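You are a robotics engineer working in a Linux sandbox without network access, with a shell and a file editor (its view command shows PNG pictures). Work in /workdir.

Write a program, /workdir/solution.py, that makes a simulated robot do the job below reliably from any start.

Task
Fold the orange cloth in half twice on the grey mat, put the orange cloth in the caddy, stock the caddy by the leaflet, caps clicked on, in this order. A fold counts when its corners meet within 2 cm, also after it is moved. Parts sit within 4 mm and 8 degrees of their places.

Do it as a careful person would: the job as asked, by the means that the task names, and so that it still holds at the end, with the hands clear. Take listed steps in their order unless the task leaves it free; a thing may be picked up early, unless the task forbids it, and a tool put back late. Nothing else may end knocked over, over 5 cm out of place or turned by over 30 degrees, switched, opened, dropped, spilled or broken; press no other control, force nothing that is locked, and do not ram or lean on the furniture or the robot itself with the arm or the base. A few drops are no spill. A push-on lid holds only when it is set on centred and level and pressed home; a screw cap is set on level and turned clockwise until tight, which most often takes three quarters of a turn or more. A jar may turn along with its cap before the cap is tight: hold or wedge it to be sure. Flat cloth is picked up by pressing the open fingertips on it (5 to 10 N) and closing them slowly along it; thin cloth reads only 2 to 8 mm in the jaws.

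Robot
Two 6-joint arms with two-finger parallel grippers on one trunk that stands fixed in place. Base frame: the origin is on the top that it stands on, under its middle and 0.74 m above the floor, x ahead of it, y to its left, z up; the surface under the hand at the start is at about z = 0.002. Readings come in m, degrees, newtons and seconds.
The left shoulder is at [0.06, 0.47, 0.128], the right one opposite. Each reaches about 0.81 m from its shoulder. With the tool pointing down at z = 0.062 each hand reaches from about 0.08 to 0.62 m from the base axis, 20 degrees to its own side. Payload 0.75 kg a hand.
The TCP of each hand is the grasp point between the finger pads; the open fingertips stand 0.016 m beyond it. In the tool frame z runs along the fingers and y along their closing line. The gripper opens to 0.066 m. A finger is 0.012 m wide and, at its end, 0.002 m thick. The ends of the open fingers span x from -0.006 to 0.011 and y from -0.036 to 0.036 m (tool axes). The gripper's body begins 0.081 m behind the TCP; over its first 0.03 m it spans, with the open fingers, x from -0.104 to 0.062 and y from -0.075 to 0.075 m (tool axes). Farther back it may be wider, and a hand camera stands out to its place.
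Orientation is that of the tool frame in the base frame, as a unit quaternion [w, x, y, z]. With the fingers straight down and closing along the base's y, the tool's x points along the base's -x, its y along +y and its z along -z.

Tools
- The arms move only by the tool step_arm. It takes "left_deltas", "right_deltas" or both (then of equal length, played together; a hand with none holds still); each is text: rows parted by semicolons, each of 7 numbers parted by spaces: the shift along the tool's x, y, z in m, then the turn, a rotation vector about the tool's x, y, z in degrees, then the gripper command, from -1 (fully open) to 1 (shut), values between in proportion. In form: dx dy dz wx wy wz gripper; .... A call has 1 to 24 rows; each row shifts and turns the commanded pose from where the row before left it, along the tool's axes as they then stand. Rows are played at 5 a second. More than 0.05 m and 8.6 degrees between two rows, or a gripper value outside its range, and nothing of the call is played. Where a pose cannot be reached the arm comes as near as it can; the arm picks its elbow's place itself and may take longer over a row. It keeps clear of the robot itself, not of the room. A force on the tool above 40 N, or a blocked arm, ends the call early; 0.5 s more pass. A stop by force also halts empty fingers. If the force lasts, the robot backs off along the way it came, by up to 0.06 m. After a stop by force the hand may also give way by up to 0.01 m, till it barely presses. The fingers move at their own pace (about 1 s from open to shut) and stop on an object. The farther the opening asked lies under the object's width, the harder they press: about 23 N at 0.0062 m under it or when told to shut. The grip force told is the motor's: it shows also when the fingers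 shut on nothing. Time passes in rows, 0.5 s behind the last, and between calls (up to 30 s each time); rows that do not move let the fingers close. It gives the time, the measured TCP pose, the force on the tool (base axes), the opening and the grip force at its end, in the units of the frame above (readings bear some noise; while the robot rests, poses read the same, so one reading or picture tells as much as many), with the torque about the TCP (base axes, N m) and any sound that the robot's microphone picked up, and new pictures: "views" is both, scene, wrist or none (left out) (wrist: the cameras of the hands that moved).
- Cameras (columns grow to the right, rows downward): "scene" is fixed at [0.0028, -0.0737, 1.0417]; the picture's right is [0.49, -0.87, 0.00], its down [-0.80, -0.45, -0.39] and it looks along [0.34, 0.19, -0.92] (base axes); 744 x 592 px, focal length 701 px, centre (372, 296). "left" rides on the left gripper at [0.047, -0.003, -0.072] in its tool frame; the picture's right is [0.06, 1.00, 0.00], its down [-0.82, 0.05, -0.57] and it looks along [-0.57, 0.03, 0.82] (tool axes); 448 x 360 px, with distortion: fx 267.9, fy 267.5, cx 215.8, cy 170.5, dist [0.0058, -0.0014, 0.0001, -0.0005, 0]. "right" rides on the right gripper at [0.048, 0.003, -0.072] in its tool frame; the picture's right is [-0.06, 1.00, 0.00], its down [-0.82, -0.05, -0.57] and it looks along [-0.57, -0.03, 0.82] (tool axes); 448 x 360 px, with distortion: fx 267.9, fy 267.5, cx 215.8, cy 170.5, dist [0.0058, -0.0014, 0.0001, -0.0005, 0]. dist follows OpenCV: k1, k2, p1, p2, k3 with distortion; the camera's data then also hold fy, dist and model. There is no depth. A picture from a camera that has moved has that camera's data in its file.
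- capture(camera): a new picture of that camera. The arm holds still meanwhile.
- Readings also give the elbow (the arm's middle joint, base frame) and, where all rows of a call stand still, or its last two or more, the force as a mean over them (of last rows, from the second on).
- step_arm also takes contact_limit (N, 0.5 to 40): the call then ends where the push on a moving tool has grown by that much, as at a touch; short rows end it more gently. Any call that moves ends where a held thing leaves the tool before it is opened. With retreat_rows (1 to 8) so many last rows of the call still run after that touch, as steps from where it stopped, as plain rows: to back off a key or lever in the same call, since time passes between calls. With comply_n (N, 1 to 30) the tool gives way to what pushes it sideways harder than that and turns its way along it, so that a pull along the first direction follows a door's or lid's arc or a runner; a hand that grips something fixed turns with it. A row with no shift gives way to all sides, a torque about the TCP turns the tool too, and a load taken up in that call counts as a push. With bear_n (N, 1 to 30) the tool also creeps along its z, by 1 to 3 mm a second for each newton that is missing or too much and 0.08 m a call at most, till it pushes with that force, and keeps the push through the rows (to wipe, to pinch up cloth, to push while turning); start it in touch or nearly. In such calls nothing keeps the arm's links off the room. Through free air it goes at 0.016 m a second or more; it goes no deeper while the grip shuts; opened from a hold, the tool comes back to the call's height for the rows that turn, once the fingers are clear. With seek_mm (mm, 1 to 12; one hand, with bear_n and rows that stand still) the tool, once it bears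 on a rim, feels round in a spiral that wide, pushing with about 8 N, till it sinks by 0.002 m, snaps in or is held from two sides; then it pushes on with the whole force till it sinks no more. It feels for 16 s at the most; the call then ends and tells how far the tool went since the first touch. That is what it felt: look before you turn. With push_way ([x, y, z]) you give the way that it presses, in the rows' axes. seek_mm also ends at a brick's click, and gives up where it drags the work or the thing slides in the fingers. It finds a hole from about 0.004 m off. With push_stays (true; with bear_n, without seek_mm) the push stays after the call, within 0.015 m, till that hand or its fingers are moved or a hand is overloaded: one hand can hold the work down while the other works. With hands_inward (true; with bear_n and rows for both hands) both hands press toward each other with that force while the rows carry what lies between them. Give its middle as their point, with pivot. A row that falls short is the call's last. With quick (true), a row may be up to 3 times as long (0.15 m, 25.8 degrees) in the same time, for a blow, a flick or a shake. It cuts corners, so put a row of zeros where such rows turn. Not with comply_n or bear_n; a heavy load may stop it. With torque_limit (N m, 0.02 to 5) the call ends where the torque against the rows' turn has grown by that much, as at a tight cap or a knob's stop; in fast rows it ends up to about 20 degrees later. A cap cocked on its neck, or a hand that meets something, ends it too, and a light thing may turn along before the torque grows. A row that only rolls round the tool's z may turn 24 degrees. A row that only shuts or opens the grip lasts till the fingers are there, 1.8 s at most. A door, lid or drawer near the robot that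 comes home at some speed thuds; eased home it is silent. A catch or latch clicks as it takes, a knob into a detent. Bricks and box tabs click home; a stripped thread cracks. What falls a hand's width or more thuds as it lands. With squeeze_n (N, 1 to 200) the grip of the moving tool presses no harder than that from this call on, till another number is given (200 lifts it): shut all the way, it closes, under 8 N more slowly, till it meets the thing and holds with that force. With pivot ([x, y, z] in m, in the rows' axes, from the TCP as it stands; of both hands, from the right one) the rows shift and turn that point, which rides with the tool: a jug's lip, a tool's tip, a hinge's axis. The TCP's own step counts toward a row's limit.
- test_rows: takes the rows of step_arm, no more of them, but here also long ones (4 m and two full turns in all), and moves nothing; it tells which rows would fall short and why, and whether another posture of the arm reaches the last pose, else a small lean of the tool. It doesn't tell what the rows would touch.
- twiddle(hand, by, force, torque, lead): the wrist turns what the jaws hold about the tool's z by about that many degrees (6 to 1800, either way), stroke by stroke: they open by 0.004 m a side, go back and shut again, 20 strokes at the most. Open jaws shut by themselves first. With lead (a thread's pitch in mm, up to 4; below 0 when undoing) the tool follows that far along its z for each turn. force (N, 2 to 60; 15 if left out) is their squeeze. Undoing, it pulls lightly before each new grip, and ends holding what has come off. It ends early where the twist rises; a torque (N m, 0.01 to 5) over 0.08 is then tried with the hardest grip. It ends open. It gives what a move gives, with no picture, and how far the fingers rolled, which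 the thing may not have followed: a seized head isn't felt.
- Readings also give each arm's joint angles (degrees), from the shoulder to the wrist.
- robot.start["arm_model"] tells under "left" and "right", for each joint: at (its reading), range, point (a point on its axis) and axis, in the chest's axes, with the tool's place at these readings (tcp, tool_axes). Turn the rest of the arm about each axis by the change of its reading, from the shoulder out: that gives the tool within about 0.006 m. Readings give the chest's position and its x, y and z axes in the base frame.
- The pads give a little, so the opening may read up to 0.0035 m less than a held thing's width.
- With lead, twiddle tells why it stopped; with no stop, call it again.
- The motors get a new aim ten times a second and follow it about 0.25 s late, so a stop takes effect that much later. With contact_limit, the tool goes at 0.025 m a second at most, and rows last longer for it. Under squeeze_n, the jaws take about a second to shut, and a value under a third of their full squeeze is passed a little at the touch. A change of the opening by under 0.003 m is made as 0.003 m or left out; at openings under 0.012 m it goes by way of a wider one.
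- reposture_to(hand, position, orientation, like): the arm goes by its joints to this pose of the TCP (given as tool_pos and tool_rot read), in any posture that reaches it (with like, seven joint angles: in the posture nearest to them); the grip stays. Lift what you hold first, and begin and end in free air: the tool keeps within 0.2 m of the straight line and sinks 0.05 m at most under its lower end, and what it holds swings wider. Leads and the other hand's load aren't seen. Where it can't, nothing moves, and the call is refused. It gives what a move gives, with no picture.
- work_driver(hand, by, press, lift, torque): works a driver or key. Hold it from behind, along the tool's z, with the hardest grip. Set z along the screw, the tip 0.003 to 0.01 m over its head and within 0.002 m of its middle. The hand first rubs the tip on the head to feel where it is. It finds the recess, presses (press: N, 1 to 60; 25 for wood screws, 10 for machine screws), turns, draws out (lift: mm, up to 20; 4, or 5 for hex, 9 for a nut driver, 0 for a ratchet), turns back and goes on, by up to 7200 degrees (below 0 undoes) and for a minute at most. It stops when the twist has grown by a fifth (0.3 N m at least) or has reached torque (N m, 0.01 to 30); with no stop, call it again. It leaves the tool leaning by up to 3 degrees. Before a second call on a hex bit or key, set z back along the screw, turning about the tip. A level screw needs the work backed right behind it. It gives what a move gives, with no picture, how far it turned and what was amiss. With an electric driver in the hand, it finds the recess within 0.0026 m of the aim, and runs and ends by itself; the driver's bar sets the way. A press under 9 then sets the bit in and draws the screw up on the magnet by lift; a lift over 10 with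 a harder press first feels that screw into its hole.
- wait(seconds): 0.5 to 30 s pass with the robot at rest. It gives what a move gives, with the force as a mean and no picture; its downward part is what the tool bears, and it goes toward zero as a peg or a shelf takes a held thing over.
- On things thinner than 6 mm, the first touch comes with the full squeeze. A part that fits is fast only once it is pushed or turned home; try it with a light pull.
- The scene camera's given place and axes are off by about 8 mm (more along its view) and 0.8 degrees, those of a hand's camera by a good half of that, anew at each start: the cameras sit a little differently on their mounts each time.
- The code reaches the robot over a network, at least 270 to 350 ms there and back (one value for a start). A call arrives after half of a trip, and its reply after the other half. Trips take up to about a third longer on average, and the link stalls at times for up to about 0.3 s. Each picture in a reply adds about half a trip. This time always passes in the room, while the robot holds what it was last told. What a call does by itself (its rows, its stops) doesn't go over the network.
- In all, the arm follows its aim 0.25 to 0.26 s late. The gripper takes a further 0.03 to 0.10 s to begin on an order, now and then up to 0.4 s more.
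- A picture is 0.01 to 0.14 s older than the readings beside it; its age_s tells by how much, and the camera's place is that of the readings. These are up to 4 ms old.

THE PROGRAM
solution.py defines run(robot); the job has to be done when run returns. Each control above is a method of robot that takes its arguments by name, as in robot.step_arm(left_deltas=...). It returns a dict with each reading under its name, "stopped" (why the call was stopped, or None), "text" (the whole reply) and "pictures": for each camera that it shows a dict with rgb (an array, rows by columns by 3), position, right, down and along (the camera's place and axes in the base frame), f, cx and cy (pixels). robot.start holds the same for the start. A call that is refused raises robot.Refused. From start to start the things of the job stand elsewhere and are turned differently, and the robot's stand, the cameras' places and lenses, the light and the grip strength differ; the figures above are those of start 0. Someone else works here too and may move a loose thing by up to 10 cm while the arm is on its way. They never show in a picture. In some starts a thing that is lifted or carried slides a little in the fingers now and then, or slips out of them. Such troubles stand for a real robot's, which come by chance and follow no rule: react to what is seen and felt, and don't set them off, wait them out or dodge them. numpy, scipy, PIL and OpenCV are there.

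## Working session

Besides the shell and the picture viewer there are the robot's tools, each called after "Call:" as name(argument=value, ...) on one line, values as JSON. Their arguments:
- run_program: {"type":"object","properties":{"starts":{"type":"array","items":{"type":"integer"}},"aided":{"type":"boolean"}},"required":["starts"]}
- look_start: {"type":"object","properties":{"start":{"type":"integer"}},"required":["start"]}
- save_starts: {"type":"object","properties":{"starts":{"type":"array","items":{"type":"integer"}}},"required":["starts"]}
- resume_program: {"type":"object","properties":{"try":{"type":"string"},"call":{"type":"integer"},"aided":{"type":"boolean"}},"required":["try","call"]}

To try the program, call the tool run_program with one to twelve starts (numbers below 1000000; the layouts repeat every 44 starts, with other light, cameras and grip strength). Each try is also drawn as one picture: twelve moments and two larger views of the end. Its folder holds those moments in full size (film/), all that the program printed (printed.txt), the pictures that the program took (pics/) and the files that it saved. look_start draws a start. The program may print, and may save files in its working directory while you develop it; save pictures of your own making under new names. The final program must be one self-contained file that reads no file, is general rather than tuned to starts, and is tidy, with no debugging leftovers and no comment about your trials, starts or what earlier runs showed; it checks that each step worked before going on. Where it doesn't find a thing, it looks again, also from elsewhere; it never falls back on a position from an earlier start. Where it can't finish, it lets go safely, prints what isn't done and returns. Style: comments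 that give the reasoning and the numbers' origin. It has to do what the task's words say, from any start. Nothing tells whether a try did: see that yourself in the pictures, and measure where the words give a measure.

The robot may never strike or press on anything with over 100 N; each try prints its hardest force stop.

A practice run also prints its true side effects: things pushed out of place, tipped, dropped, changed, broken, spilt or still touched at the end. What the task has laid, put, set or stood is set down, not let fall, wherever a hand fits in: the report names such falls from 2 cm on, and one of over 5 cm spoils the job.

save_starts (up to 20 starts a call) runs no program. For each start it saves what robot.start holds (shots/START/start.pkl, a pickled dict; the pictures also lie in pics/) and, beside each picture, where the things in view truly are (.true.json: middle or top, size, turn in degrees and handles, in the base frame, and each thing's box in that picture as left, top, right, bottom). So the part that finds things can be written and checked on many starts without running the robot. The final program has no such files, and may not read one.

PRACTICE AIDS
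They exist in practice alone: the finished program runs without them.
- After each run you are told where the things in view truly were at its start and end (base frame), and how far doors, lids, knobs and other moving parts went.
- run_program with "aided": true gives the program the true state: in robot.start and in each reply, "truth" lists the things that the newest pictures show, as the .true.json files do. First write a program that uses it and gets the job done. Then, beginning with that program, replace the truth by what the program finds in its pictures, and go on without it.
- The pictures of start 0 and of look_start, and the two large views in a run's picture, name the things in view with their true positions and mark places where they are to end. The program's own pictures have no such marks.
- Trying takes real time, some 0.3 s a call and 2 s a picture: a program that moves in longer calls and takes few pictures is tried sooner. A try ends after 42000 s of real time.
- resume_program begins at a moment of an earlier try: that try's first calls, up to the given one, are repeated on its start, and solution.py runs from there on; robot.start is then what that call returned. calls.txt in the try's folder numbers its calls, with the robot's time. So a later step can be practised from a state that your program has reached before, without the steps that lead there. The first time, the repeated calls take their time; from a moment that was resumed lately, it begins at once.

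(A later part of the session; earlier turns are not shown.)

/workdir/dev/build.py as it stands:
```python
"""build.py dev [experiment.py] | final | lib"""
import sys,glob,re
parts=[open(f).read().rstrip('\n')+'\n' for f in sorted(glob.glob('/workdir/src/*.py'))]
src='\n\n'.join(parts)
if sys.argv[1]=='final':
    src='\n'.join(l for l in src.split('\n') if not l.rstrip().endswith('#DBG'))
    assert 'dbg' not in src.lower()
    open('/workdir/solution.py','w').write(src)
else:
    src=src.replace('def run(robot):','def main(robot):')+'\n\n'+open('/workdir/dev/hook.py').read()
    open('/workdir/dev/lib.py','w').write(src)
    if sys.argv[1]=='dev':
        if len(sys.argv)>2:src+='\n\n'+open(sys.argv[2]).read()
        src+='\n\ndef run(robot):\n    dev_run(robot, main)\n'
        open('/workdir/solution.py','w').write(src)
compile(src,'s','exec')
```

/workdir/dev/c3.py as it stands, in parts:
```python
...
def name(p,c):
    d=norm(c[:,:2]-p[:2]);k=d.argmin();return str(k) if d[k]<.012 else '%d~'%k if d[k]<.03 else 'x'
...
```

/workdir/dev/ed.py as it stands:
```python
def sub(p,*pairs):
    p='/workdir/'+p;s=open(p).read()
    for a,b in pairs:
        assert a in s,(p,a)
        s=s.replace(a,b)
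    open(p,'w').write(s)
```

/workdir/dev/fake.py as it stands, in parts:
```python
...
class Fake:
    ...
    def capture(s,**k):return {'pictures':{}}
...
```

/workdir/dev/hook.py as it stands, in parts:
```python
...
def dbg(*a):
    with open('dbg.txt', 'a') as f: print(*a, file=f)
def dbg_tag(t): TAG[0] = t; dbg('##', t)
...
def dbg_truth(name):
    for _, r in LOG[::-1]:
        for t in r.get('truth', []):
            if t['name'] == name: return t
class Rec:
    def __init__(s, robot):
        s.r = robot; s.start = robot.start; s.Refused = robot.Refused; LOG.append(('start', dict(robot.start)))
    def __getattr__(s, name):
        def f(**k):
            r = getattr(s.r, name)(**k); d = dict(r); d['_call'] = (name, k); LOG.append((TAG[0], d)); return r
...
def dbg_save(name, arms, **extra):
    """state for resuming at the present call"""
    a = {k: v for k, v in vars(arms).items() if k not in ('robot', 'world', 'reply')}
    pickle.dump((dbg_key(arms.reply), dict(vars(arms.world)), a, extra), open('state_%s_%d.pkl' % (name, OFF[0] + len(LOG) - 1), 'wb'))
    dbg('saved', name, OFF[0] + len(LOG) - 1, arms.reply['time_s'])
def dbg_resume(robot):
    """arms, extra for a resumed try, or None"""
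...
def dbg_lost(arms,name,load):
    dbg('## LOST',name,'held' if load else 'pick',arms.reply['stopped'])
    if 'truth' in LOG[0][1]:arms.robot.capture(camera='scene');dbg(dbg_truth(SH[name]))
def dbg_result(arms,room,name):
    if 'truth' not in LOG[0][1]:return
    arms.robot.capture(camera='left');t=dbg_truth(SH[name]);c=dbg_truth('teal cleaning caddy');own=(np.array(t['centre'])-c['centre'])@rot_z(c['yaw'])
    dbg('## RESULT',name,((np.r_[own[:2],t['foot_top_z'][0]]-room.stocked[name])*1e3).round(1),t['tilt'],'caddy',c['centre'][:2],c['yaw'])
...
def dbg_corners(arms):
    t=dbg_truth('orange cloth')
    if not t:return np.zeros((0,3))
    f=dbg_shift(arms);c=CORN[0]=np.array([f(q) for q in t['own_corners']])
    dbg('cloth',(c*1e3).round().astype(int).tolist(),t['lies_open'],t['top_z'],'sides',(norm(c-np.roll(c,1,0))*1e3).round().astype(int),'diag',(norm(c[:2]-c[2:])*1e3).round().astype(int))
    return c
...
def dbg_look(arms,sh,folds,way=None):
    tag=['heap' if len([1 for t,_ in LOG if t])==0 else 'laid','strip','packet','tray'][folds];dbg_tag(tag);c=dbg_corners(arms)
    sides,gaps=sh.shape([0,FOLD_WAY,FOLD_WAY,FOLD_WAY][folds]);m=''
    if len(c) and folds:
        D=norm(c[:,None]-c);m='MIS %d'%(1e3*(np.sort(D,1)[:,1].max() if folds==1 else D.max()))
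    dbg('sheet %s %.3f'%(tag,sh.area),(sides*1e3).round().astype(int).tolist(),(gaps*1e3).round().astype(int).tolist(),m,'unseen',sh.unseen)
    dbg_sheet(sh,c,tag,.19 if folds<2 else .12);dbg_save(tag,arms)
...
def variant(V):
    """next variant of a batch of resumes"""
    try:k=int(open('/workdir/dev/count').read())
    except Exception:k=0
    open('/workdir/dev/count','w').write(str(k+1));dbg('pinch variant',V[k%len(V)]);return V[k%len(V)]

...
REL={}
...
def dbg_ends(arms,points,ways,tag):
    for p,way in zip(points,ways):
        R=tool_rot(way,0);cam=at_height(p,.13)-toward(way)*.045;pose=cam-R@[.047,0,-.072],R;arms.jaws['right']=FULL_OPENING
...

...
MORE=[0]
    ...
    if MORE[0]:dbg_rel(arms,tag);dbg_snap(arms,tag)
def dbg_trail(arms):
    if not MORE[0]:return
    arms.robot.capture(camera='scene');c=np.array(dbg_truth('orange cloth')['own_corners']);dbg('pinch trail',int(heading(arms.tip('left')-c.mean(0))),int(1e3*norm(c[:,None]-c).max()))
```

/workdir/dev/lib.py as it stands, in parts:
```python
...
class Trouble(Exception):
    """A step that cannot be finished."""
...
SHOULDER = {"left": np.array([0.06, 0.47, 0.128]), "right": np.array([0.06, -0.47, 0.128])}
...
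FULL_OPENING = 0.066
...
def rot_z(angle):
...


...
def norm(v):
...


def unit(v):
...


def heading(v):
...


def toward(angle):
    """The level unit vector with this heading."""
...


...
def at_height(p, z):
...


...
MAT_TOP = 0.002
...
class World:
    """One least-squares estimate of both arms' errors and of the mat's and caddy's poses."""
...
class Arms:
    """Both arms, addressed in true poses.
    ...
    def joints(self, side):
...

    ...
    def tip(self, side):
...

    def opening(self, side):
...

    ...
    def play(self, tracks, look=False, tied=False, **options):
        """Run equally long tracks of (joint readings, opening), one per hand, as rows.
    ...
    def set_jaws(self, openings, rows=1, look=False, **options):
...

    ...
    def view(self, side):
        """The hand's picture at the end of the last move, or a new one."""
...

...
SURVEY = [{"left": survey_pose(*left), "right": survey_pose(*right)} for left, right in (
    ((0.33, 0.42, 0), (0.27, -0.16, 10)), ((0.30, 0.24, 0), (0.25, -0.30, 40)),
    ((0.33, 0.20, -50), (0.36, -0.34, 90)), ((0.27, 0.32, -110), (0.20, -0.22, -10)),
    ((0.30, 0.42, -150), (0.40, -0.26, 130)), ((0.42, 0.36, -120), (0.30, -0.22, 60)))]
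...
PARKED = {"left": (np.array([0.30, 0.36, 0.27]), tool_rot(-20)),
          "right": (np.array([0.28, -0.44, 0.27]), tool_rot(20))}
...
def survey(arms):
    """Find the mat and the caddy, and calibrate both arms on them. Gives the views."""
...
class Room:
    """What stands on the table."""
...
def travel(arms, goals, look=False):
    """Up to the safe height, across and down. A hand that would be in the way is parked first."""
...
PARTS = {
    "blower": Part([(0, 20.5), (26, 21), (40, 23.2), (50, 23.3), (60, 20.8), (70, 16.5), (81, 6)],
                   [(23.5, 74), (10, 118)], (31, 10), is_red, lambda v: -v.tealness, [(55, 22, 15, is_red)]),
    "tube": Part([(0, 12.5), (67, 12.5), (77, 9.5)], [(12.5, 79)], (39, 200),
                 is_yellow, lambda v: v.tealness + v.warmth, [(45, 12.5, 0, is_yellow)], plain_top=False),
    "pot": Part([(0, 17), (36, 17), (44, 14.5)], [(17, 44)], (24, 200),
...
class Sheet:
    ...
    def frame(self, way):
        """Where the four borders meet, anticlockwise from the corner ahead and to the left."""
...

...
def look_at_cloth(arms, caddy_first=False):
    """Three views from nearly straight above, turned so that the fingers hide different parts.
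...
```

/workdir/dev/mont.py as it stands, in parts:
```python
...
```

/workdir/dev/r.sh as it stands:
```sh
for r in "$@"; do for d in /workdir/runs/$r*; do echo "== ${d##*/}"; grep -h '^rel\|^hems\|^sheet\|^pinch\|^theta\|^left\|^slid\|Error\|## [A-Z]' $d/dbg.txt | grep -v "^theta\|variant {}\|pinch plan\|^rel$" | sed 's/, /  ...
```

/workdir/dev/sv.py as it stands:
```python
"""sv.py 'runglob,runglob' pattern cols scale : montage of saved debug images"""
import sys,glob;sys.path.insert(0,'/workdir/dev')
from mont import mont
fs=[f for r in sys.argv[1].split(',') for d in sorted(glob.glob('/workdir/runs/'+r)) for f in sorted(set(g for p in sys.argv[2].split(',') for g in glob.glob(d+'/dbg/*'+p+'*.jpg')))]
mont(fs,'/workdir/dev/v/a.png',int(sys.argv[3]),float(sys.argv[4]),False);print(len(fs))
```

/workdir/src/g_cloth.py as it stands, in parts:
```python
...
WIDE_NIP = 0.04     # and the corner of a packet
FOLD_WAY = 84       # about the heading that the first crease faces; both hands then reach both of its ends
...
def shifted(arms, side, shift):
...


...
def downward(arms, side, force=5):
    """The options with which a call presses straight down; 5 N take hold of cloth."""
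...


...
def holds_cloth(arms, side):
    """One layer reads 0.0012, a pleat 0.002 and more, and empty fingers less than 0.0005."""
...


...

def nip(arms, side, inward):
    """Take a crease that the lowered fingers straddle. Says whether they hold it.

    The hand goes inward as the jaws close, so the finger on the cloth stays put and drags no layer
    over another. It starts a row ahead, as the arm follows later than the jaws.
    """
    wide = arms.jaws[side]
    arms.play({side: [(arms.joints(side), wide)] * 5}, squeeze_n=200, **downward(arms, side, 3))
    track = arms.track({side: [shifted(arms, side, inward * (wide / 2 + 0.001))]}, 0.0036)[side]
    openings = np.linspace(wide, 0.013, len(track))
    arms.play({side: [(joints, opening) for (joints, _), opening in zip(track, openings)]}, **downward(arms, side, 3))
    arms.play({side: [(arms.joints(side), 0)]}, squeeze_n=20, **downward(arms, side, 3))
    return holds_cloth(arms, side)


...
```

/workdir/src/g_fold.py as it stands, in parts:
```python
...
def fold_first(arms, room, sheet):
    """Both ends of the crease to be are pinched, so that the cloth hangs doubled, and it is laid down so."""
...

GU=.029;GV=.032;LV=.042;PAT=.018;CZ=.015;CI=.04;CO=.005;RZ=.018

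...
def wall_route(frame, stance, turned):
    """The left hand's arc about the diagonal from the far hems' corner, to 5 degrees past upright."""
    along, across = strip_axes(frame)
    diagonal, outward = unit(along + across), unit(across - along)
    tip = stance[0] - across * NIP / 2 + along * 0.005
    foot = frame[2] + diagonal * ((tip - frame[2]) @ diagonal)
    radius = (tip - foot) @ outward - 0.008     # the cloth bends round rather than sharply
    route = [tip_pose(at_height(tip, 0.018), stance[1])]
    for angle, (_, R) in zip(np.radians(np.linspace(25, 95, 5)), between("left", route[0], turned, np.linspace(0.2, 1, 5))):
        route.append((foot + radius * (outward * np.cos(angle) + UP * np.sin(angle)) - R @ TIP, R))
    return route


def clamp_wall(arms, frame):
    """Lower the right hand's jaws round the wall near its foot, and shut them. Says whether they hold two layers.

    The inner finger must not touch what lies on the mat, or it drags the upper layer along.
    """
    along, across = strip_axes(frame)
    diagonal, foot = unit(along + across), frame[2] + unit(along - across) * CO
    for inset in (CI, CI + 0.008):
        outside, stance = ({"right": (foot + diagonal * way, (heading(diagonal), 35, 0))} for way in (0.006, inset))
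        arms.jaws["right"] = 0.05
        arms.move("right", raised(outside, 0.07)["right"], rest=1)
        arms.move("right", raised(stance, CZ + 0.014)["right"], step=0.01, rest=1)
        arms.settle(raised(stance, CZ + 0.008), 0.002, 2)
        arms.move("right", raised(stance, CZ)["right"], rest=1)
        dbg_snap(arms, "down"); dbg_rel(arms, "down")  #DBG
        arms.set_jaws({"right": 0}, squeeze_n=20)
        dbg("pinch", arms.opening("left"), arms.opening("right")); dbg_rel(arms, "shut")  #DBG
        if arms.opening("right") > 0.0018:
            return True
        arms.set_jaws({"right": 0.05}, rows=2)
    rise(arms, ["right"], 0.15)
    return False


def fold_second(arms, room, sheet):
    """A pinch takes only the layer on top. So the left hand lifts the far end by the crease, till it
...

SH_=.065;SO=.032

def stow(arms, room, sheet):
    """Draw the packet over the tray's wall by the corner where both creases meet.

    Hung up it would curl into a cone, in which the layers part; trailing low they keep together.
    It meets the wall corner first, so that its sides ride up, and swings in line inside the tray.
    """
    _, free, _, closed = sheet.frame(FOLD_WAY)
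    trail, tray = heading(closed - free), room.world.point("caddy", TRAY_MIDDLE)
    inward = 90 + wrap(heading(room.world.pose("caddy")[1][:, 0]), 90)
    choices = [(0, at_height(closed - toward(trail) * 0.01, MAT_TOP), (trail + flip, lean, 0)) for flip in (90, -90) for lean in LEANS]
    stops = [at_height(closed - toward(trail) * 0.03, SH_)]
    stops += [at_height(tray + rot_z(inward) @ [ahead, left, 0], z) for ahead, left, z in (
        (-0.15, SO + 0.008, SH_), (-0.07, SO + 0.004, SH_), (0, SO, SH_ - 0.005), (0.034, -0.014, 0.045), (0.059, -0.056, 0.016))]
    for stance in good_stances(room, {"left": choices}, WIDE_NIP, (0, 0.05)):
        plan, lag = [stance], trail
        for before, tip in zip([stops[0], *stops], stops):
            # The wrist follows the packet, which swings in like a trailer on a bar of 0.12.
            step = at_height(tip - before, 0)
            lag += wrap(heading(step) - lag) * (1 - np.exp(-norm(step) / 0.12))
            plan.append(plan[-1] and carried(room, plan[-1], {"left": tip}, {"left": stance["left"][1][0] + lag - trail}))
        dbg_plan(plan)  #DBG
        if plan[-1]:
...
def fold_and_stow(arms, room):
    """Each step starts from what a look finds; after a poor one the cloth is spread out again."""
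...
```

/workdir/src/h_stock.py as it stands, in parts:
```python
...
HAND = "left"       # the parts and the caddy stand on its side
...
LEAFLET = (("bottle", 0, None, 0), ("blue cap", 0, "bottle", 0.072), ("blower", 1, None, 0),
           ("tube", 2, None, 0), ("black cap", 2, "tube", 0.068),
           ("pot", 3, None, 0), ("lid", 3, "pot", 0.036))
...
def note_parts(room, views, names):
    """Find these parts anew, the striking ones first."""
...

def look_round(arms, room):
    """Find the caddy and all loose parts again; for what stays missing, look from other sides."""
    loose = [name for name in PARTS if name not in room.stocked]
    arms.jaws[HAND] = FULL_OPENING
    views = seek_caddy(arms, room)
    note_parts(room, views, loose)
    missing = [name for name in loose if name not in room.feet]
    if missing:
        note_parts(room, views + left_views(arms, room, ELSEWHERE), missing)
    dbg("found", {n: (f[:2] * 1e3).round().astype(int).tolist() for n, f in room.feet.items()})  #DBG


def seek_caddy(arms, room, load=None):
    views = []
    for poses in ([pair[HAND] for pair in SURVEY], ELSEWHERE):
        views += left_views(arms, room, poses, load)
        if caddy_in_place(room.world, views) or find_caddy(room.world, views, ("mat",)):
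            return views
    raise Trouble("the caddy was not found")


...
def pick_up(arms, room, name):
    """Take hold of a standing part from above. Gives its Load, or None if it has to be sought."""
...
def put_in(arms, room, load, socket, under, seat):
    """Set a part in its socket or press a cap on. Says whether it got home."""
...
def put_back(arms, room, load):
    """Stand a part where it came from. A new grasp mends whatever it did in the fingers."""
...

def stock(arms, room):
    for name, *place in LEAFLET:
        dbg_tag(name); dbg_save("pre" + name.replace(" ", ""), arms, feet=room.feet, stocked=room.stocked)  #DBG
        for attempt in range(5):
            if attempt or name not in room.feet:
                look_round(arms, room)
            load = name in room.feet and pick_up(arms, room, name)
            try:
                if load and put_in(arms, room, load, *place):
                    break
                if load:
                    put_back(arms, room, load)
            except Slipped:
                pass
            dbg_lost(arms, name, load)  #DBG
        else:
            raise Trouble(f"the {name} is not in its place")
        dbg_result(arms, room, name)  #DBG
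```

View /workdir/dev/v/a.png

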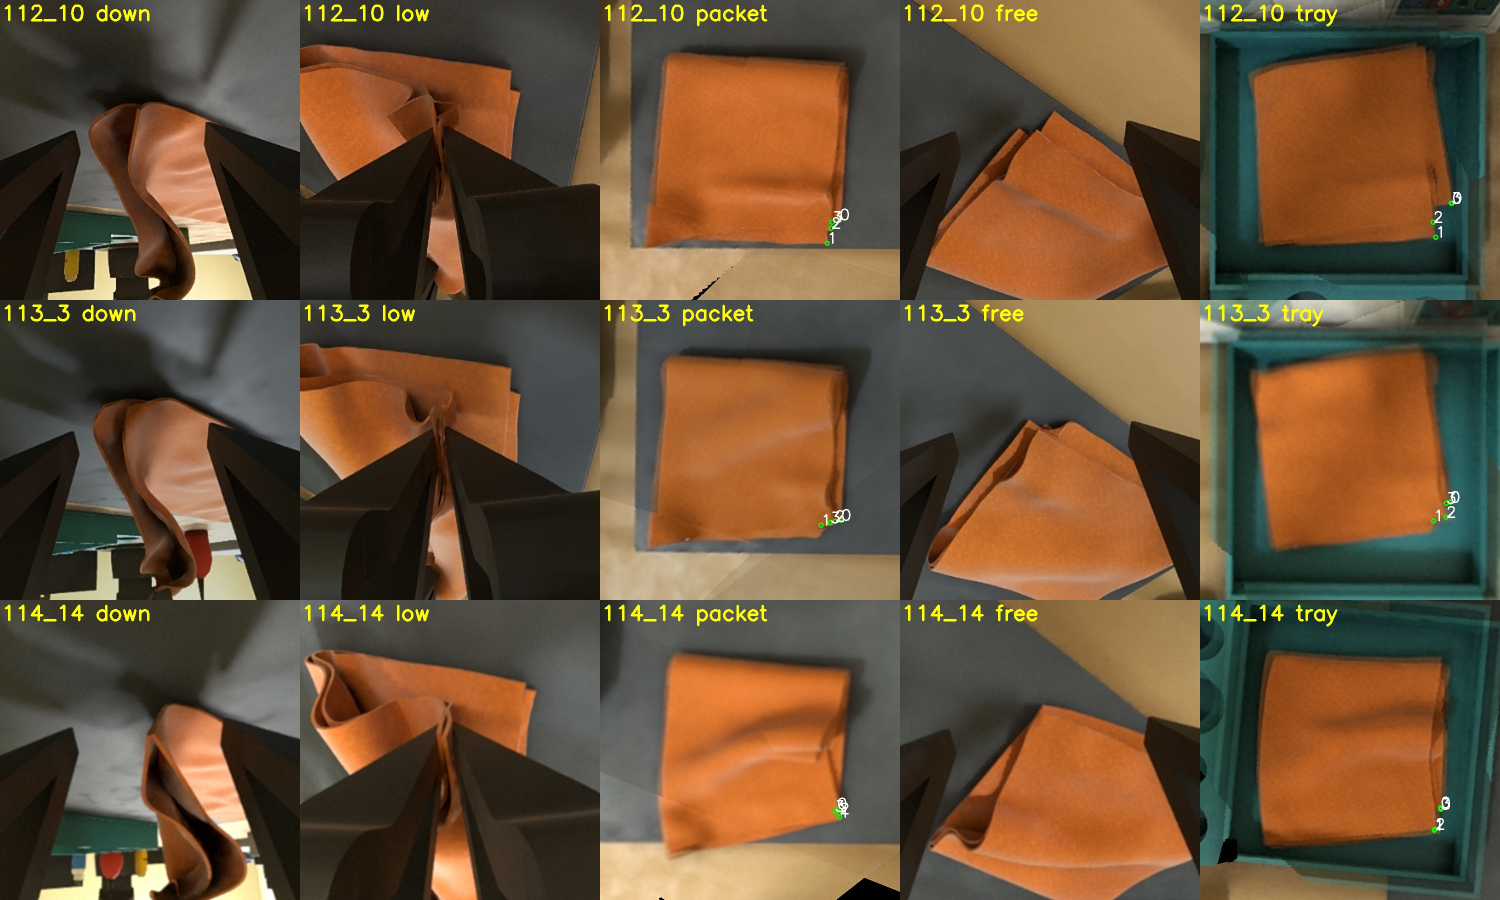

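```bash
cd /workdir && cat > src/i_run.py <<'EOF'
# ---------------------------------------------------------------------------------------------
# The job
# ---------------------------------------------------------------------------------------------

def withdraw(arms):
    """Open both hands, which hold nothing aloft, and take them clear."""
    arms.set_jaws({side: max(0.026, min(arms.opening(side) + 0.012, FULL_OPENING)) for side in SHOULDER}, rows=2)
    travel(arms, PARKED)


def run(robot):
    arms = Arms(robot, World())
    room, to_do = Room(arms.world), ["cloth", *(step[0] for step in LEAFLET)]
    try:
        views = survey(arms)
        dbg_save("survey", arms)  #DBG
        find_loose(arms, room, [view for view in views if view.side == HAND][:len(SURVEY)])
        fold_and_stow(arms, room)
        to_do.remove("cloth")
        look_round(arms, room)
        for name, *place in LEAFLET:
            stock(arms, room, name, place)
            to_do.remove(name)
    except (Trouble, robot.Refused) as reason:
        print(f"Not done: {', '.join(to_do)} ({reason}).")
    withdraw(arms)
EOF
cat > /tmp/e.py <<'EOF'
import sys;sys.path.insert(0,'/workdir/dev')
from ed import sub
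sub('src/h_stock.py',('''def look_round(arms, room):
    """Find the caddy and all loose parts again; for what stays missing, look from other sides."""
    loose = [name for name in PARTS if name not in room.stocked]
    arms.jaws[HAND] = FULL_OPENING
    views = seek_caddy(arms, room)
    note_parts(room, views, loose)
''','''def find_loose(arms, room, views):
    """Find all loose parts in these views; for what stays missing, look from other sides."""
    loose = [name for name in PARTS if name not in room.stocked]
    note_parts(room, views, loose)
'''),('''def seek_caddy(arms''','''def look_round(arms, room):
    arms.jaws[HAND] = FULL_OPENING
    find_loose(arms, room, seek_caddy(arms, room))


def seek_caddy(arms'''),('''def stock(arms, room):
    for name, *place in LEAFLET:
        dbg_tag(name); dbg_save("pre" + name.replace(" ", ""), arms, feet=room.feet, stocked=room.stocked)  #DBG
        for attempt in range(5):
            if attempt or name not in room.feet:
                look_round(arms, room)
            load = name in room.feet and pick_up(arms, room, name)
            try:
                if load and put_in(arms, room, load, *place):
                    break
                if load:
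                    put_back(arms, room, load)
            except Slipped:
                pass
            dbg_lost(arms, name, load)  #DBG
        else:
            raise Trouble(f"the {name} is not in its place")
        dbg_result(arms, room, name)  #DBG''','''def stock(arms, room, name, place):
    dbg_tag(name); dbg_save("pre" + name.replace(" ", ""), arms, feet=room.feet, stocked=room.stocked)  #DBG
    for attempt in range(5):
        if attempt or name not in room.feet:
            look_round(arms, room)
        load = name in room.feet and pick_up(arms, room, name)
        try:
            if load and put_in(arms, room, load, *place):
                dbg_result(arms, room, name)  #DBG
                return
            if load:
                put_back(arms, room, load)
        except Slipped:
            pass
        except Trouble:
            put_back(arms, room, load)
            raise
        dbg_lost(arms, name, load)  #DBG
    raise Trouble(f"the {name} is not in its place")'''))
sub('src/g_cloth.py',('''def nip(arms, side, inward):
    """Take a crease that the lowered fingers straddle. Says whether they hold it.

    The hand goes inward as the jaws close, so the finger on the cloth stays put and drags no layer
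    over another. It starts a row ahead, as the arm follows later than the jaws.
    """
    wide = arms.jaws[side]
    arms.play({side: [(arms.joints(side), wide)] * 5}, squeeze_n=200, **downward(arms, side, 3))
    track = arms.track({side: [shifted(arms, side, inward * (wide / 2 + 0.001))]}, 0.0036)[side]
    openings = np.linspace(wide, 0.013, len(track))
    arms.play({side: [(joints, opening) for (joints, _), opening in zip(track, openings)]}, **downward(arms, side, 3))
    arms.play({side: [(arms.joints(side), 0)]}, squeeze_n=20, **downward(arms, side, 3))
    return holds_cloth(arms, side)
''','''def shut_shifting(arms, side, shift, **options):
    """Shut the jaws while the hand shifts. It starts a row ahead, as the arm follows later than the jaws."""
    rows = int((arms.jaws[side] + 0.002) / 0.0072) + 1
    track = arms.track({side: [shifted(arms, side, shift)]}, norm(shift) / rows)[side]
    openings = np.linspace(arms.jaws[side], 0.013, len(track))
    arms.play({side: [(joints, opening) for (joints, _), opening in zip(track, openings)]}, squeeze_n=200, **options)
    arms.play({side: [(arms.joints(side), 0)]}, squeeze_n=20, **options)


def nip(arms, side, inward):
    """Take a crease that the lowered fingers straddle. Says whether they hold it.

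    The hand goes inward as the jaws close, so the finger on the cloth stays put and drags no layer
    over another.
    """
    arms.play({side: [(arms.joints(side), arms.jaws[side])] * 5}, squeeze_n=200, **downward(arms, side, 3))
    shut_shifting(arms, side, inward * (arms.jaws[side] / 2 + 0.001), **downward(arms, side, 3))
    return holds_cloth(arms, side)
'''))
sub('src/g_fold.py',('GU=.029;GV=.032;LV=.042;PAT=.018;CZ=.015;CI=.04;CO=.005;RZ=.018','GU=.022;GV=.028;LV=.042;PAT=.018;CZ=.012;CI=.032;CO=.005;RZ=.016;WS=0;CS=.001'),
('foot = frame[2] + diagonal * ((tip - frame[2]) @ diagonal)','foot = frame[2] + diagonal * ((tip - frame[2]) @ diagonal) - outward * WS'),
('frame[2] + unit(along - across) * CO','frame[2] + unit(along - across) * (CO + WS)'),
('''arms.set_jaws({"right": 0}, squeeze_n=20)''','''shut_shifting(arms, "right", unit(along - across) * CS)'''),
('SH_=.065;SO=.032','SH_=.06;SA=12;SI=.01;SE=.082'),
('closed - toward(trail) * 0.01, MAT_TOP)','closed - toward(trail) * SI, MAT_TOP)'),
('''    stops += [at_height(tray + rot_z(inward) @ [ahead, left, 0], z) for ahead, left, z in (
        (-0.15, SO + 0.008, SH_), (-0.07, SO + 0.004, SH_), (0, SO, SH_ - 0.005), (0.034, -0.014, 0.045), (0.059, -0.056, 0.016))]
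''','''    stops += [at_height(tray + toward(inward - 45 + SA) * ahead, z)
              for ahead, z in ((-0.13, SH_), (-0.06, SH_), (0, SH_ - 0.005), (0.045, 0.04), (SE, 0.016))]
'''))
s=open('/workdir/dev/hook.py').read()
s=s[:s.index('def dbg_trail')]+'''def dbg_trail(arms):
    if not MORE[0]:return
    arms.robot.capture(camera='scene');c=np.array(dbg_truth('orange cloth')['own_corners']);d=arms.tip('left')-c.mean(0);h=heading(d)
    c=c[REL['k']] if REL else c;f=(c[:2].mean(0)-c[2:].mean(0))@rot_z(h)
    dbg('pinch h%d m%d f%d,%d'%(h,1e3*norm(c[:,None]-c).max(),f[0]*1e3,f[1]*1e3))
'''
s=s.replace("s.r = robot;","s.r = robot;")
open('/workdir/dev/hook.py','w').write(s)
EOF
python /tmp/e.py && cat > dev/x38.py <<'EOF'
def main(robot):
    globals().update(variant(VARS));MORE[0]=1
    arms,e=dbg_resume(robot);room=Room(arms.world)
    sh=look_at_cloth(arms);dbg_corners(arms)
    if sh.area>.8:fold_first(arms,room,sh);sh=look_at_cloth(arms);dbg_look(arms,sh,1)
    if sh.area>.4:fold_second(arms,room,sh);sh=look_at_cloth(arms);dbg_look(arms,sh,2);dbg_ends(arms,sh.frame(FOLD_WAY)[1:2],[FOLD_WAY-45],'free')
    stow(arms,room,sh);sh=look_at_cloth(arms,True);dbg_look(arms,sh,3)
A=dict(WS=.015,CZ=.018,CI=.028,GU=.014,GV=.031,CS=.008,SA=12,SI=.015,WIDE_NIP=.05,SE=.075)
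VARS=[A]
EOF
rm -f dev/count; python dev/build.py dev dev/x38.py
```

```text
(no output)
```

Call:
resume_program(try="106_start10", call=104, aided=true)

```text
start 10: the program ran to its end; ended at 484 s after 71 calls; force stops 0; side effects: none; picture: runs/115_start10/film.png
truly, at the start (base frame, m): orange cloth middle [0.404, -0.106, 0.019], its own corners [[0.293, -0.09, 0.003], [0.357, -0.139, 0.003], [0.496, -0.185, 0.005], [0.439, 0.023, 0.004]], 40% lying open; grey mat top [0.375, -0.145, 0.002], turned -90.0 degrees; caddy top [0.446, 0.2, 0.004], turned -90.0 degrees; white spray bottle middle [0.247, 0.122, 0.048], turned -156.0 degrees; red air blower middle [0.387, 0.364, 0.059], turned 163.0 degrees; yellow swab tube middle [0.295, 0.338, 0.039], turned 134.0 degrees; green putty pot middle [0.183, 0.157, 0.022], turned 73.0 degrees; blue bottle cap middle [0.509, 0.375, 0.015], turned 149.0 degrees; black tube cap middle [0.501, 0.456, 0.009], turned 145.0 degrees; green pot lid middle [0.12, 0.289, 0.008], turned -73.0 degrees; teal cleaning caddy middle [0.415, 0.2, 0.017], turned -90.0 degrees; leaflet middle [0.644, 0.285, 0.133], turned -90.0 degrees
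truly, at the end (base frame, m): orange cloth middle [0.421, 0.159, 0.016], its own corners [[0.357, 0.042, 0.004], [0.528, 0.174, 0.041], [0.532, 0.166, 0.035], [0.35, 0.04, 0.003]], 45% lying open; grey mat top [0.375, -0.145, 0.002], turned -90.0 degrees; caddy top [0.446, 0.2, 0.004], turned -90.0 degrees; white spray bottle middle [0.247, 0.122, 0.048], turned -156.0 degrees; red air blower middle [0.387, 0.364, 0.059], turned 163.0 degrees; yellow swab tube middle [0.295, 0.338, 0.039], turned 134.0 degrees; green putty pot middle [0.183, 0.157, 0.022], turned 73.0 degrees; blue bottle cap middle [0.509, 0.375, 0.015], turned 149.0 degrees; black tube cap middle [0.501, 0.456, 0.009], turned 145.0 degrees; green pot lid middle [0.12, 0.289, 0.008], turned -73.0 degrees; leaflet middle [0.644, 0.285, 0.133], turned -90.0 degrees; teal cleaning caddy middle [0.415, 0.2, 0.017], turned -90.0 degrees; red data lead middle [0.233, -0.453, 0.002]; yellow data lead middle [0.33, -0.453, 0.002]; red data plug middle [0.257, -0.545, 0.004], turned 90.0 degrees; yellow data plug middle [0.306, -0.545, 0.004], turned 90.0 degrees
```

Call:
resume_program(try="106_start3", call=78, aided=true)

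```text
start 3: the program ran to its end; ended at 402 s after 75 calls; force stops 0; side effects: none; picture: runs/116_start3/film.png
truly, at the start (base frame, m): orange cloth middle [0.403, -0.126, 0.019], its own corners [[0.294, -0.099, 0.003], [0.356, -0.157, 0.003], [0.468, -0.224, 0.005], [0.468, -0.012, 0.004]], 37% lying open; grey mat top [0.375, -0.145, 0.002], turned -90.0 degrees; caddy top [0.446, 0.2, 0.004], turned -90.0 degrees; white spray bottle middle [0.4, 0.433, 0.048], turned 146.0 degrees; red air blower middle [0.142, 0.165, 0.059], turned -32.0 degrees; yellow swab tube middle [0.227, 0.153, 0.039], turned -153.0 degrees; green putty pot middle [0.025, 0.302, 0.022], turned -145.0 degrees; blue bottle cap middle [0.314, 0.337, 0.015], turned 52.0 degrees; black tube cap middle [0.206, 0.402, 0.009], turned -45.0 degrees; green pot lid middle [0.246, 0.295, 0.008], turned -62.0 degrees; teal cleaning caddy middle [0.415, 0.2, 0.017], turned -90.0 degrees; leaflet middle [0.644, 0.285, 0.133], turned -90.0 degrees
truly, at the end (base frame, m): orange cloth middle [0.451, 0.209, 0.008], its own corners [[0.397, 0.131, 0.009], [0.396, 0.14, 0.016], [0.399, 0.139, 0.016], [0.4, 0.129, 0.005]], 26% lying open; grey mat top [0.375, -0.145, 0.002], turned -90.0 degrees; caddy top [0.446, 0.2, 0.004], turned -90.0 degrees; white spray bottle middle [0.4, 0.433, 0.048], turned 146.0 degrees; red air blower middle [0.142, 0.165, 0.059], turned -32.0 degrees; yellow swab tube middle [0.227, 0.153, 0.039], turned -153.0 degrees; green putty pot middle [0.025, 0.302, 0.022], turned -145.0 degrees; blue bottle cap middle [0.314, 0.337, 0.015], turned 52.0 degrees; black tube cap middle [0.206, 0.402, 0.009], turned -45.0 degrees; green pot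 lid middle [0.246, 0.295, 0.008], turned -62.0 degrees; leaflet middle [0.644, 0.285, 0.133], turned -90.0 degrees; teal cleaning caddy middle [0.415, 0.2, 0.017], turned -90.0 degrees; red data lead middle [0.233, -0.453, 0.002]; yellow data lead middle [0.33, -0.453, 0.002]; red data plug middle [0.257, -0.545, 0.004], turned 90.0 degrees; yellow data plug middle [0.306, -0.545, 0.004], turned 90.0 degrees
```

Call:
resume_program(try="106_start14", call=107, aided=true)

```text
start 14: the program ran to its end; ended at 505 s after 85 calls; force stops 0; side effects: none; picture: runs/117_start14/film.png
truly, at the start (base frame, m): orange cloth middle [0.43, -0.206, 0.019], its own corners [[0.321, -0.177, 0.003], [0.379, -0.245, 0.003], [0.508, -0.305, 0.003], [0.496, -0.087, 0.004]], 39% lying open; grey mat top [0.375, -0.145, 0.002], turned -90.0 degrees; caddy top [0.391, 0.095, 0.006], turned 175.0 degrees; white spray bottle middle [0.225, 0.374, 0.048], turned 158.0 degrees; red air blower middle [0.207, 0.256, 0.059], turned -168.0 degrees; yellow swab tube middle [0.145, 0.233, 0.039], turned -52.0 degrees; green putty pot middle [0.122, 0.07, 0.022], turned -161.0 degrees; blue bottle cap middle [0.506, 0.376, 0.015], turned -136.0 degrees; black tube cap middle [0.437, 0.395, 0.009], turned -132.0 degrees; green pot lid middle [0.277, 0.302, 0.008], turned -104.0 degrees; teal cleaning caddy middle [0.394, 0.126, 0.018], turned 175.0 degrees; leaflet middle [0.644, 0.285, 0.133], turned -90.0 degrees
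truly, at the end (base frame, m): orange cloth middle [0.388, 0.109, 0.011], its own corners [[0.338, 0.043, 0.01], [0.359, 0.043, 0.013], [0.333, 0.036, 0.011], [0.336, 0.043, 0.008]], 26% lying open; grey mat top [0.375, -0.145, 0.002], turned -90.0 degrees; caddy top [0.391, 0.095, 0.006], turned 175.0 degrees; white spray bottle middle [0.225, 0.374, 0.048], turned 158.0 degrees; red air blower middle [0.207, 0.256, 0.059], turned -168.0 degrees; yellow swab tube middle [0.145, 0.233, 0.039], turned -52.0 degrees; green putty pot middle [0.122, 0.07, 0.022], turned -161.0 degrees; blue bottle cap middle [0.506, 0.376, 0.015], turned -136.0 degrees; black tube cap middle [0.437, 0.395, 0.009], turned -132.0 degrees; green pot lid middle [0.277, 0.302, 0.008], turned -104.0 degrees; teal cleaning caddy middle [0.394, 0.126, 0.018], turned 175.0 degrees; yellow data lead middle [0.33, -0.453, 0.002]; red data lead middle [0.233, -0.453, 0.002]; yellow data plug middle [0.306, -0.545, 0.004], turned 90.0 degrees; red data plug middle [0.257, -0.545, 0.004], turned 90.0 degrees; yellow data plug middle [0.354, -0.545, 0.004], turned 90.0 degrees
```

```bash
cd /workdir; bash dev/r.sh 115 116 117; python dev/sv.py '115*,116*,117*' T_down,T_low,T_free,S_packet,S_tray 5 .45
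```

```text
== 115_start10
pinch variant {'WS': 0.015 'CZ': 0.018 'CI': 0.028 'GU': 0.014 'GV': 0.031 'CS': 0.008 'SA': 12 'SI': 0.015 'WIDE_NIP': 0.05 'SE': 0.075} | start [[8 133 14] [-3 140 7] [3 -140 3] [6 -142 4]]
down [[-11 125 20] [-11 129 15] [3 -139 3] [5 -142 4]]
pinch 0.0022 0.0004 | shut [[11 101 25] [-11 131 26] [3 -139 3] [5 -142 4]]
down [[-10 122 25] [-17 134 19] [3 -139 3] [5 -142 4]]
pinch 0.0022 0.0018 | shut [[11 102 18] [-12 131 27] [3 -139 3] [5 -142 4]]
sheet packet 0.524 [142 284 149 273] [4 5 16 3] MIS 280 
pinch 0.0024 | pinch h45 m278 f190,-197 | pinch h58 m275 f183,-199 | pinch h80 m277 f195,-186 | pinch h80 m275 f193,-187 | pinch h77 m252 f189,-153 | pinch h72 m225 f175,-129 | sheet tray 0.469 [136 247 138 283] [2 9 11 13] MIS 226 
== 116_start3
pinch variant {'WS': 0.015 'CZ': 0.018 'CI': 0.028 'GU': 0.014 'GV': 0.031 'CS': 0.008 'SA': 12 'SI': 0.015 'WIDE_NIP': 0.05 'SE': 0.075} | start [[-1 127 5] [-3 137 6] [3 -137 3] [6 -143 9]]
down [[14 106 25] [11 122 27] [3 -137 3] [5 -143 9]]
pinch 0.0022 0.0025 | shut [[17 108 25] [21 114 25] [3 -137 3] [5 -143 9]]
low [[-2 -117 22] [4 -120 27] [3 -138 3] [5 -142 10]]
pinch [0.0022 0.0025] 0.0163 | o12 [[1 -124 22] [2 -128 29] [3 -138 3] [5 -143 9]]
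o40 [[2 -126 21] [3 -130 27] [3 -138 3] [5 -143 8]]
laid [[2 -135 12] [4 -136 15] [3 -138 3] [5 -143 7]]
patted [[3 -136 10] [5 -136 12] [3 -138 3] [5 -143 5]]
sheet packet 0.268 [143 136 146 146] [0 1 7 1] MIS 9 
pinch 0.0036 | pinch h41 m11 f6,1 | pinch h49 m11 f6,0 | pinch h54 m9 f5,2 | pinch h47 m11 f1,2 | pinch h51 m14 f5,7 | pinch h52 m16 f7,6 | sheet tray 0.256 [151 142 132 137] [6 4 1 6] MIS 16 
== 117_start14
pinch variant {'WS': 0.015 'CZ': 0.018 'CI': 0.028 'GU': 0.014 'GV': 0.031 'CS': 0.008 'SA': 12 'SI': 0.015 'WIDE_NIP': 0.05 'SE': 0.075} | start [[4 138 3] [-2 138 4] [2 -138 3] [3 -140 5]]
down [[36 80 16] [4 124 35] [-2 -137 4] [-1 -134 5]]
pinch 0.0022 0.0016 | shut [[36 76 13] [17 114 35] [-2 -137 4] [-1 -134 5]]
down [[35 76 13] [5 124 34] [-2 -137 4] [-1 -134 5]]
pinch 0.0022 0.0019 | shut [[35 73 10] [17 115 33] [-2 -137 4] [-1 -134 5]]
low [[-4 -114 14] [-5 -123 33] [-2 -137 4] [-1 -134 5]]
pinch [0.0022 0.0019] 0.0167 | o12 [[-3 -115 9] [-4 -127 30] [-2 -137 4] [-1 -134 5]]
o40 [[-3 -115 9] [-2 -129 29] [-2 -137 4] [-1 -134 5]]
laid [[-2 -113 8] [4 -135 7] [-2 -137 3] [0 -134 5]]
patted [[-1 -113 8] [7 -136 5] [-2 -137 3] [0 -134 4]]
sheet packet 0.266 [149 115 144 172] [13 1 3 3] MIS 23 
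pinch 0.0035 | pinch h49 m23 f4,-10 | pinch h67 m24 f4,-11 | pinch h56 m24 f4,-9 | pinch h51 m30 f3,-7 | pinch h47 m26 f4,-8 | pinch h47 m26 f3,-8 | sheet tray 0.256 [144 123 140 163] [16 3 0 5] MIS 26 
16
```

View /workdir/dev/v/a.png

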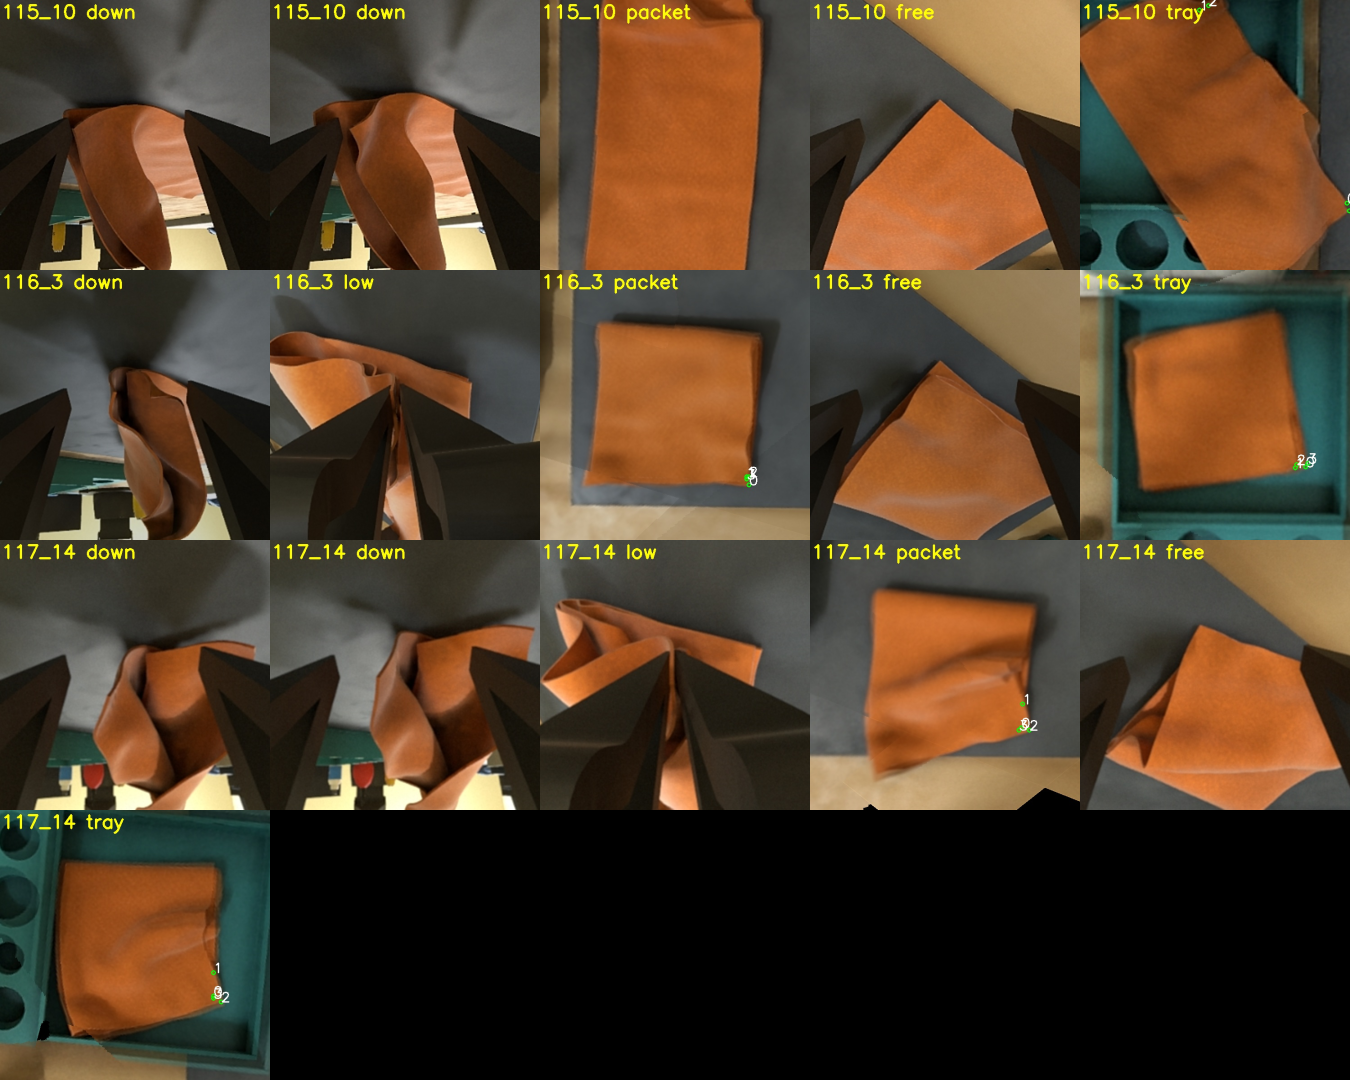

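```bash
cd /workdir && for r in 115_start10 116_start3 117_start14; do echo == $r; grep -n '^theta\|^plan\|^cloth' runs/$r/dbg.txt | head -3 | cut -c1-200; awk '/^theta/{f=1} f&&/^ *[0-9]+ +[0-9]+ l/{print; n++} n>11{exit}' runs/$r/dbg.txt | tail -9 | sed 's/  */ /g; s/{.*//' | cut -c1-150; done; grep -h 'sheet strip' runs/106_start{10,3,14}/dbg.txt
```

```text
== 115_start10
7:cloth [[205, -99, 4], [480, -122, 14], [487, -112, 7], [208, -96, 3]] 0.51 0.017 sides [  4 276  14 279] diag [282 273]
9:theta [-4, 30, -6] 12/-33 5/-34 -2/-33 -6/-33 -7/-33 -7/-33 R 36/2
10:plan [{'l': [485, 20, -4, 30, -6]}]
 10 357 l n5 [0.4855 0.0189 0.0083] e [ 0.5 -0.5 -5. -0.2 -0.5 -0.2] F [-3.5, 2.8, 10.7] op 0.0266 1.6 
 11 358 l n4 [0.4872 0.0078 0.0084] e [2.7 2.7 0.1 0. 0.1 0.7] F [-4.4, 8.0, 4.2] op 0.0125 0.1 
 12 361 l n1 [0.4855 0.0034 0.0092] e [-1.7 -4.3 0.7 -0.2 -0.2 -0.5] F [-0.8, 0.9, 6.0] op 0.0022 20.2 
 13 362 l n2 [0.4782 0.0098 0.01 ] e [-0.6 2.3 -7.9 0.5 0.7 0. ] F [6.3, -8.1, -2.6] op 0.0022 19.9 
 14 366 l n17 [ 0.4002 -0.0584 0.0867] e [-1. 1.3 -2.1 0.2 0.2 0.2] F [5.7, -8.0, 0.0] op 0.0022 20.1 
 37 402 l n15 [0.4795 0.005 0.0165] e [ 0.6 -2.4 -1.4 -0. 0.2 -0.1] F [-5.7, 6.7, 1.6] op 0.0022 20.1 
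 38 405 l n2 [0.4781 0.0038 0.0165] e [-1.3 -1.1 -0.1 -0.1 -0.1 -0.1] F [1.4, -2.2, 1.3] op 0.0264 0.0 
 39 406 l n5 [0.4793 0.0063 0.0617] e [ 1.2 2.2 -4.7 0.7 -0.1 0.3] F [0.7, -2.0, -3.0] op 0.0264 0.1 
 40 411 l n20 [0.2987 0.3627 0.2528] e [ 0.8 2. -1.2 -0.6 -0.2 0. ] F [4.3, -1.8, 1.6] op 0.066 0.1 
== 116_start3
7:cloth [[209, -97, 9], [479, -111, 5], [489, -110, 6], [215, -94, 3]] 0.51 0.016 sides [  9 270  10 274] diag [280 264]
9:theta [-4, 30, -6] 12/-33 5/-34 -2/-33 -6/-33 -7/-33 -6/-25 R 39/-2
10:plan [{'l': [488, 21, -4, 30, -6]}]
 10 277 l n2 [0.4889 0.0216 0.0164] e [ 0.5 0.4 0.9 -0.2 -0.2 0. ] F [6.7, -7.9, -2.0] op 0.0258 0.0 
 11 278 l n2 [0.489 0.0217 0.0132] e [ 0.6 0.4 1.8 -0.1 -0.2 0.2] F [-1.3, 2.6, 1.2] op 0.0258 0.1 
 12 280 l n5 [0.4889 0.0199 0.008 ] e [-0.2 -1.7 -5.3 -0.1 -0.4 -0.3] F [-3.6, 2.7, 14.1] op 0.0266 2.5 
 13 281 l n4 [0.4903 0.0097 0.0084] e [ 2.5 3.8 0.5 -0.2 0.4 0.2] F [-5.1, 8.7, 3.2] op 0.0126 0.0 
 14 284 l n1 [0.492 0.0074 0.0087] e [ 1.6 -2.2 0.3 -0.4 -0.4 0. ] F [0.5, 0.4, 5.9] op 0.0022 19.7 
 15 285 l n2 [0.479 0.0084 0.009 ] e [-3.3 -0.3 -8.9 0.5 0.6 -0.1] F [5.8, -5.4, -2.0] op 0.0022 20.4 
 16 289 l n17 [ 0.4029 -0.0588 0.0874] e [-1.9 -0.6 -1.1 0.4 0.3 -0.2] F [5.5, -7.4, -0.5] op 0.0022 20.4 
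 26 307 l n24 [0.2842 0.0253 0.0471] e [ 0.9 -0.4 -1. 0.1 -0.4 0.1] F [3.3, -2.9, 1.0] op 0.0022 20.5 
 27 308 l n4 [0.2672 0.0262 0.0308] e [ 1.2 -0.8 -0.1 -0.2 -0.4 0.1] F [0.0, -1.1, 2.7] op 0.0022 20.9 
== 117_start14
7:cloth [[206, -195, 5], [483, -219, 3], [484, -213, 4], [208, -194, 3]] 0.51 0.014 sides [  3 278   6 277] diag [278 276]
9:theta [-34, 35, 0] 12/-34 5/-34 -2/-33 -6/-33 -7/-33 -7/-25 R 39/-2
10:plan [{'l': [478, -80, -35, 35, 0]}]
 10 360 l n2 [ 0.4779 -0.0802 0.0154] e [-0.3 0.1 -0.4 0.3 0.1 0. ] F [1.8, -2.8, -3.9] op 0.0259 0.1 
 11 362 l n2 [ 0.4776 -0.0824 0.0121] e [-0.7 -1.9 0.2 -0.4 -0.3 -0.4] F [5.8, -10.0, -0.3] op 0.0259 0.2 
 12 364 l n5 [ 0.4791 -0.0827 0.0089] e [ 1.3 -0.1 -3.3 -0.8 -0.5 0.1] F [3.7, -4.8, 1.9] op 0.0259 0.0 
 13 366 l n4 [ 0.481 -0.0973 0.0062] e [ 2.9 -0.6 -2.7 -0.2 0.2 0.4] F [-2.3, 4.7, 5.2] op 0.0111 1.3 
 14 367 l n1 [ 0.478 -0.0994 0.0058] e [-2.9 -2.1 -0.4 0. -0.1 -0.6] F [0.4, -1.3, 9.7] op 0.0022 33.0 
 15 368 l n2 [ 0.4725 -0.0882 0.0069] e [ 0.3 4.4 -10.9 1. 0.6 0.4] F [3.8, -6.0, -3.0] op 0.0022 20.4 
 16 373 l n17 [ 0.4003 -0.1538 0.0839] e [ 0.1 0.8 2.2 -0.1 -0.4 0. ] F [-2.2, 3.9, 0.5] op 0.0022 19.4 
 36 405 l n24 [ 0.2797 -0.0736 0.0484] e [ 0.4 0.9 0.1 -0.3 -0.2 0.1] F [5.1, -7.2, -1.4] op 0.0022 20.1 
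 37 407 l n4 [ 0.2618 -0.0726 0.032 ] e [-0.4 0.5 1. -0.3 -0.4 -0. ] F [2.4, -6.4, -1.0] op 0.0022 20.6 
sheet strip 0.534 [141, 285, 149, 279] [4, 4, 5, 0] MIS 14 unseen 0
sheet strip 0.533 [142, 285, 148, 280] [2, 3, 13, 1] MIS 10 unseen 0
sheet strip 0.535 [142, 285, 146, 283] [1, 3, 7, 0] MIS 6 unseen 0
```

```bash
cd /workdir && ls runs/117_start14/film runs/117_start14/dbg | tr '\n' ' '; python dev/sv.py '106*' S_strip 4 .5
```

```text
runs/117_start14/dbg: 021_T_down.jpg 031_T_down.jpg 040_T_low.jpg 043_T_o12.jpg 046_T_o40.jpg 058_S_packet.jpg 059_T_free.jpg 085_S_tray.jpg  runs/117_start14/film: 00_325s.png 01_362s.png 02_380s.png 03_394s.png 04_409s.png 05_415s.png 06_419s.png 07_462s.png 08_481s.png 09_486s.png 10_489s.png 11_505s.png 8
```

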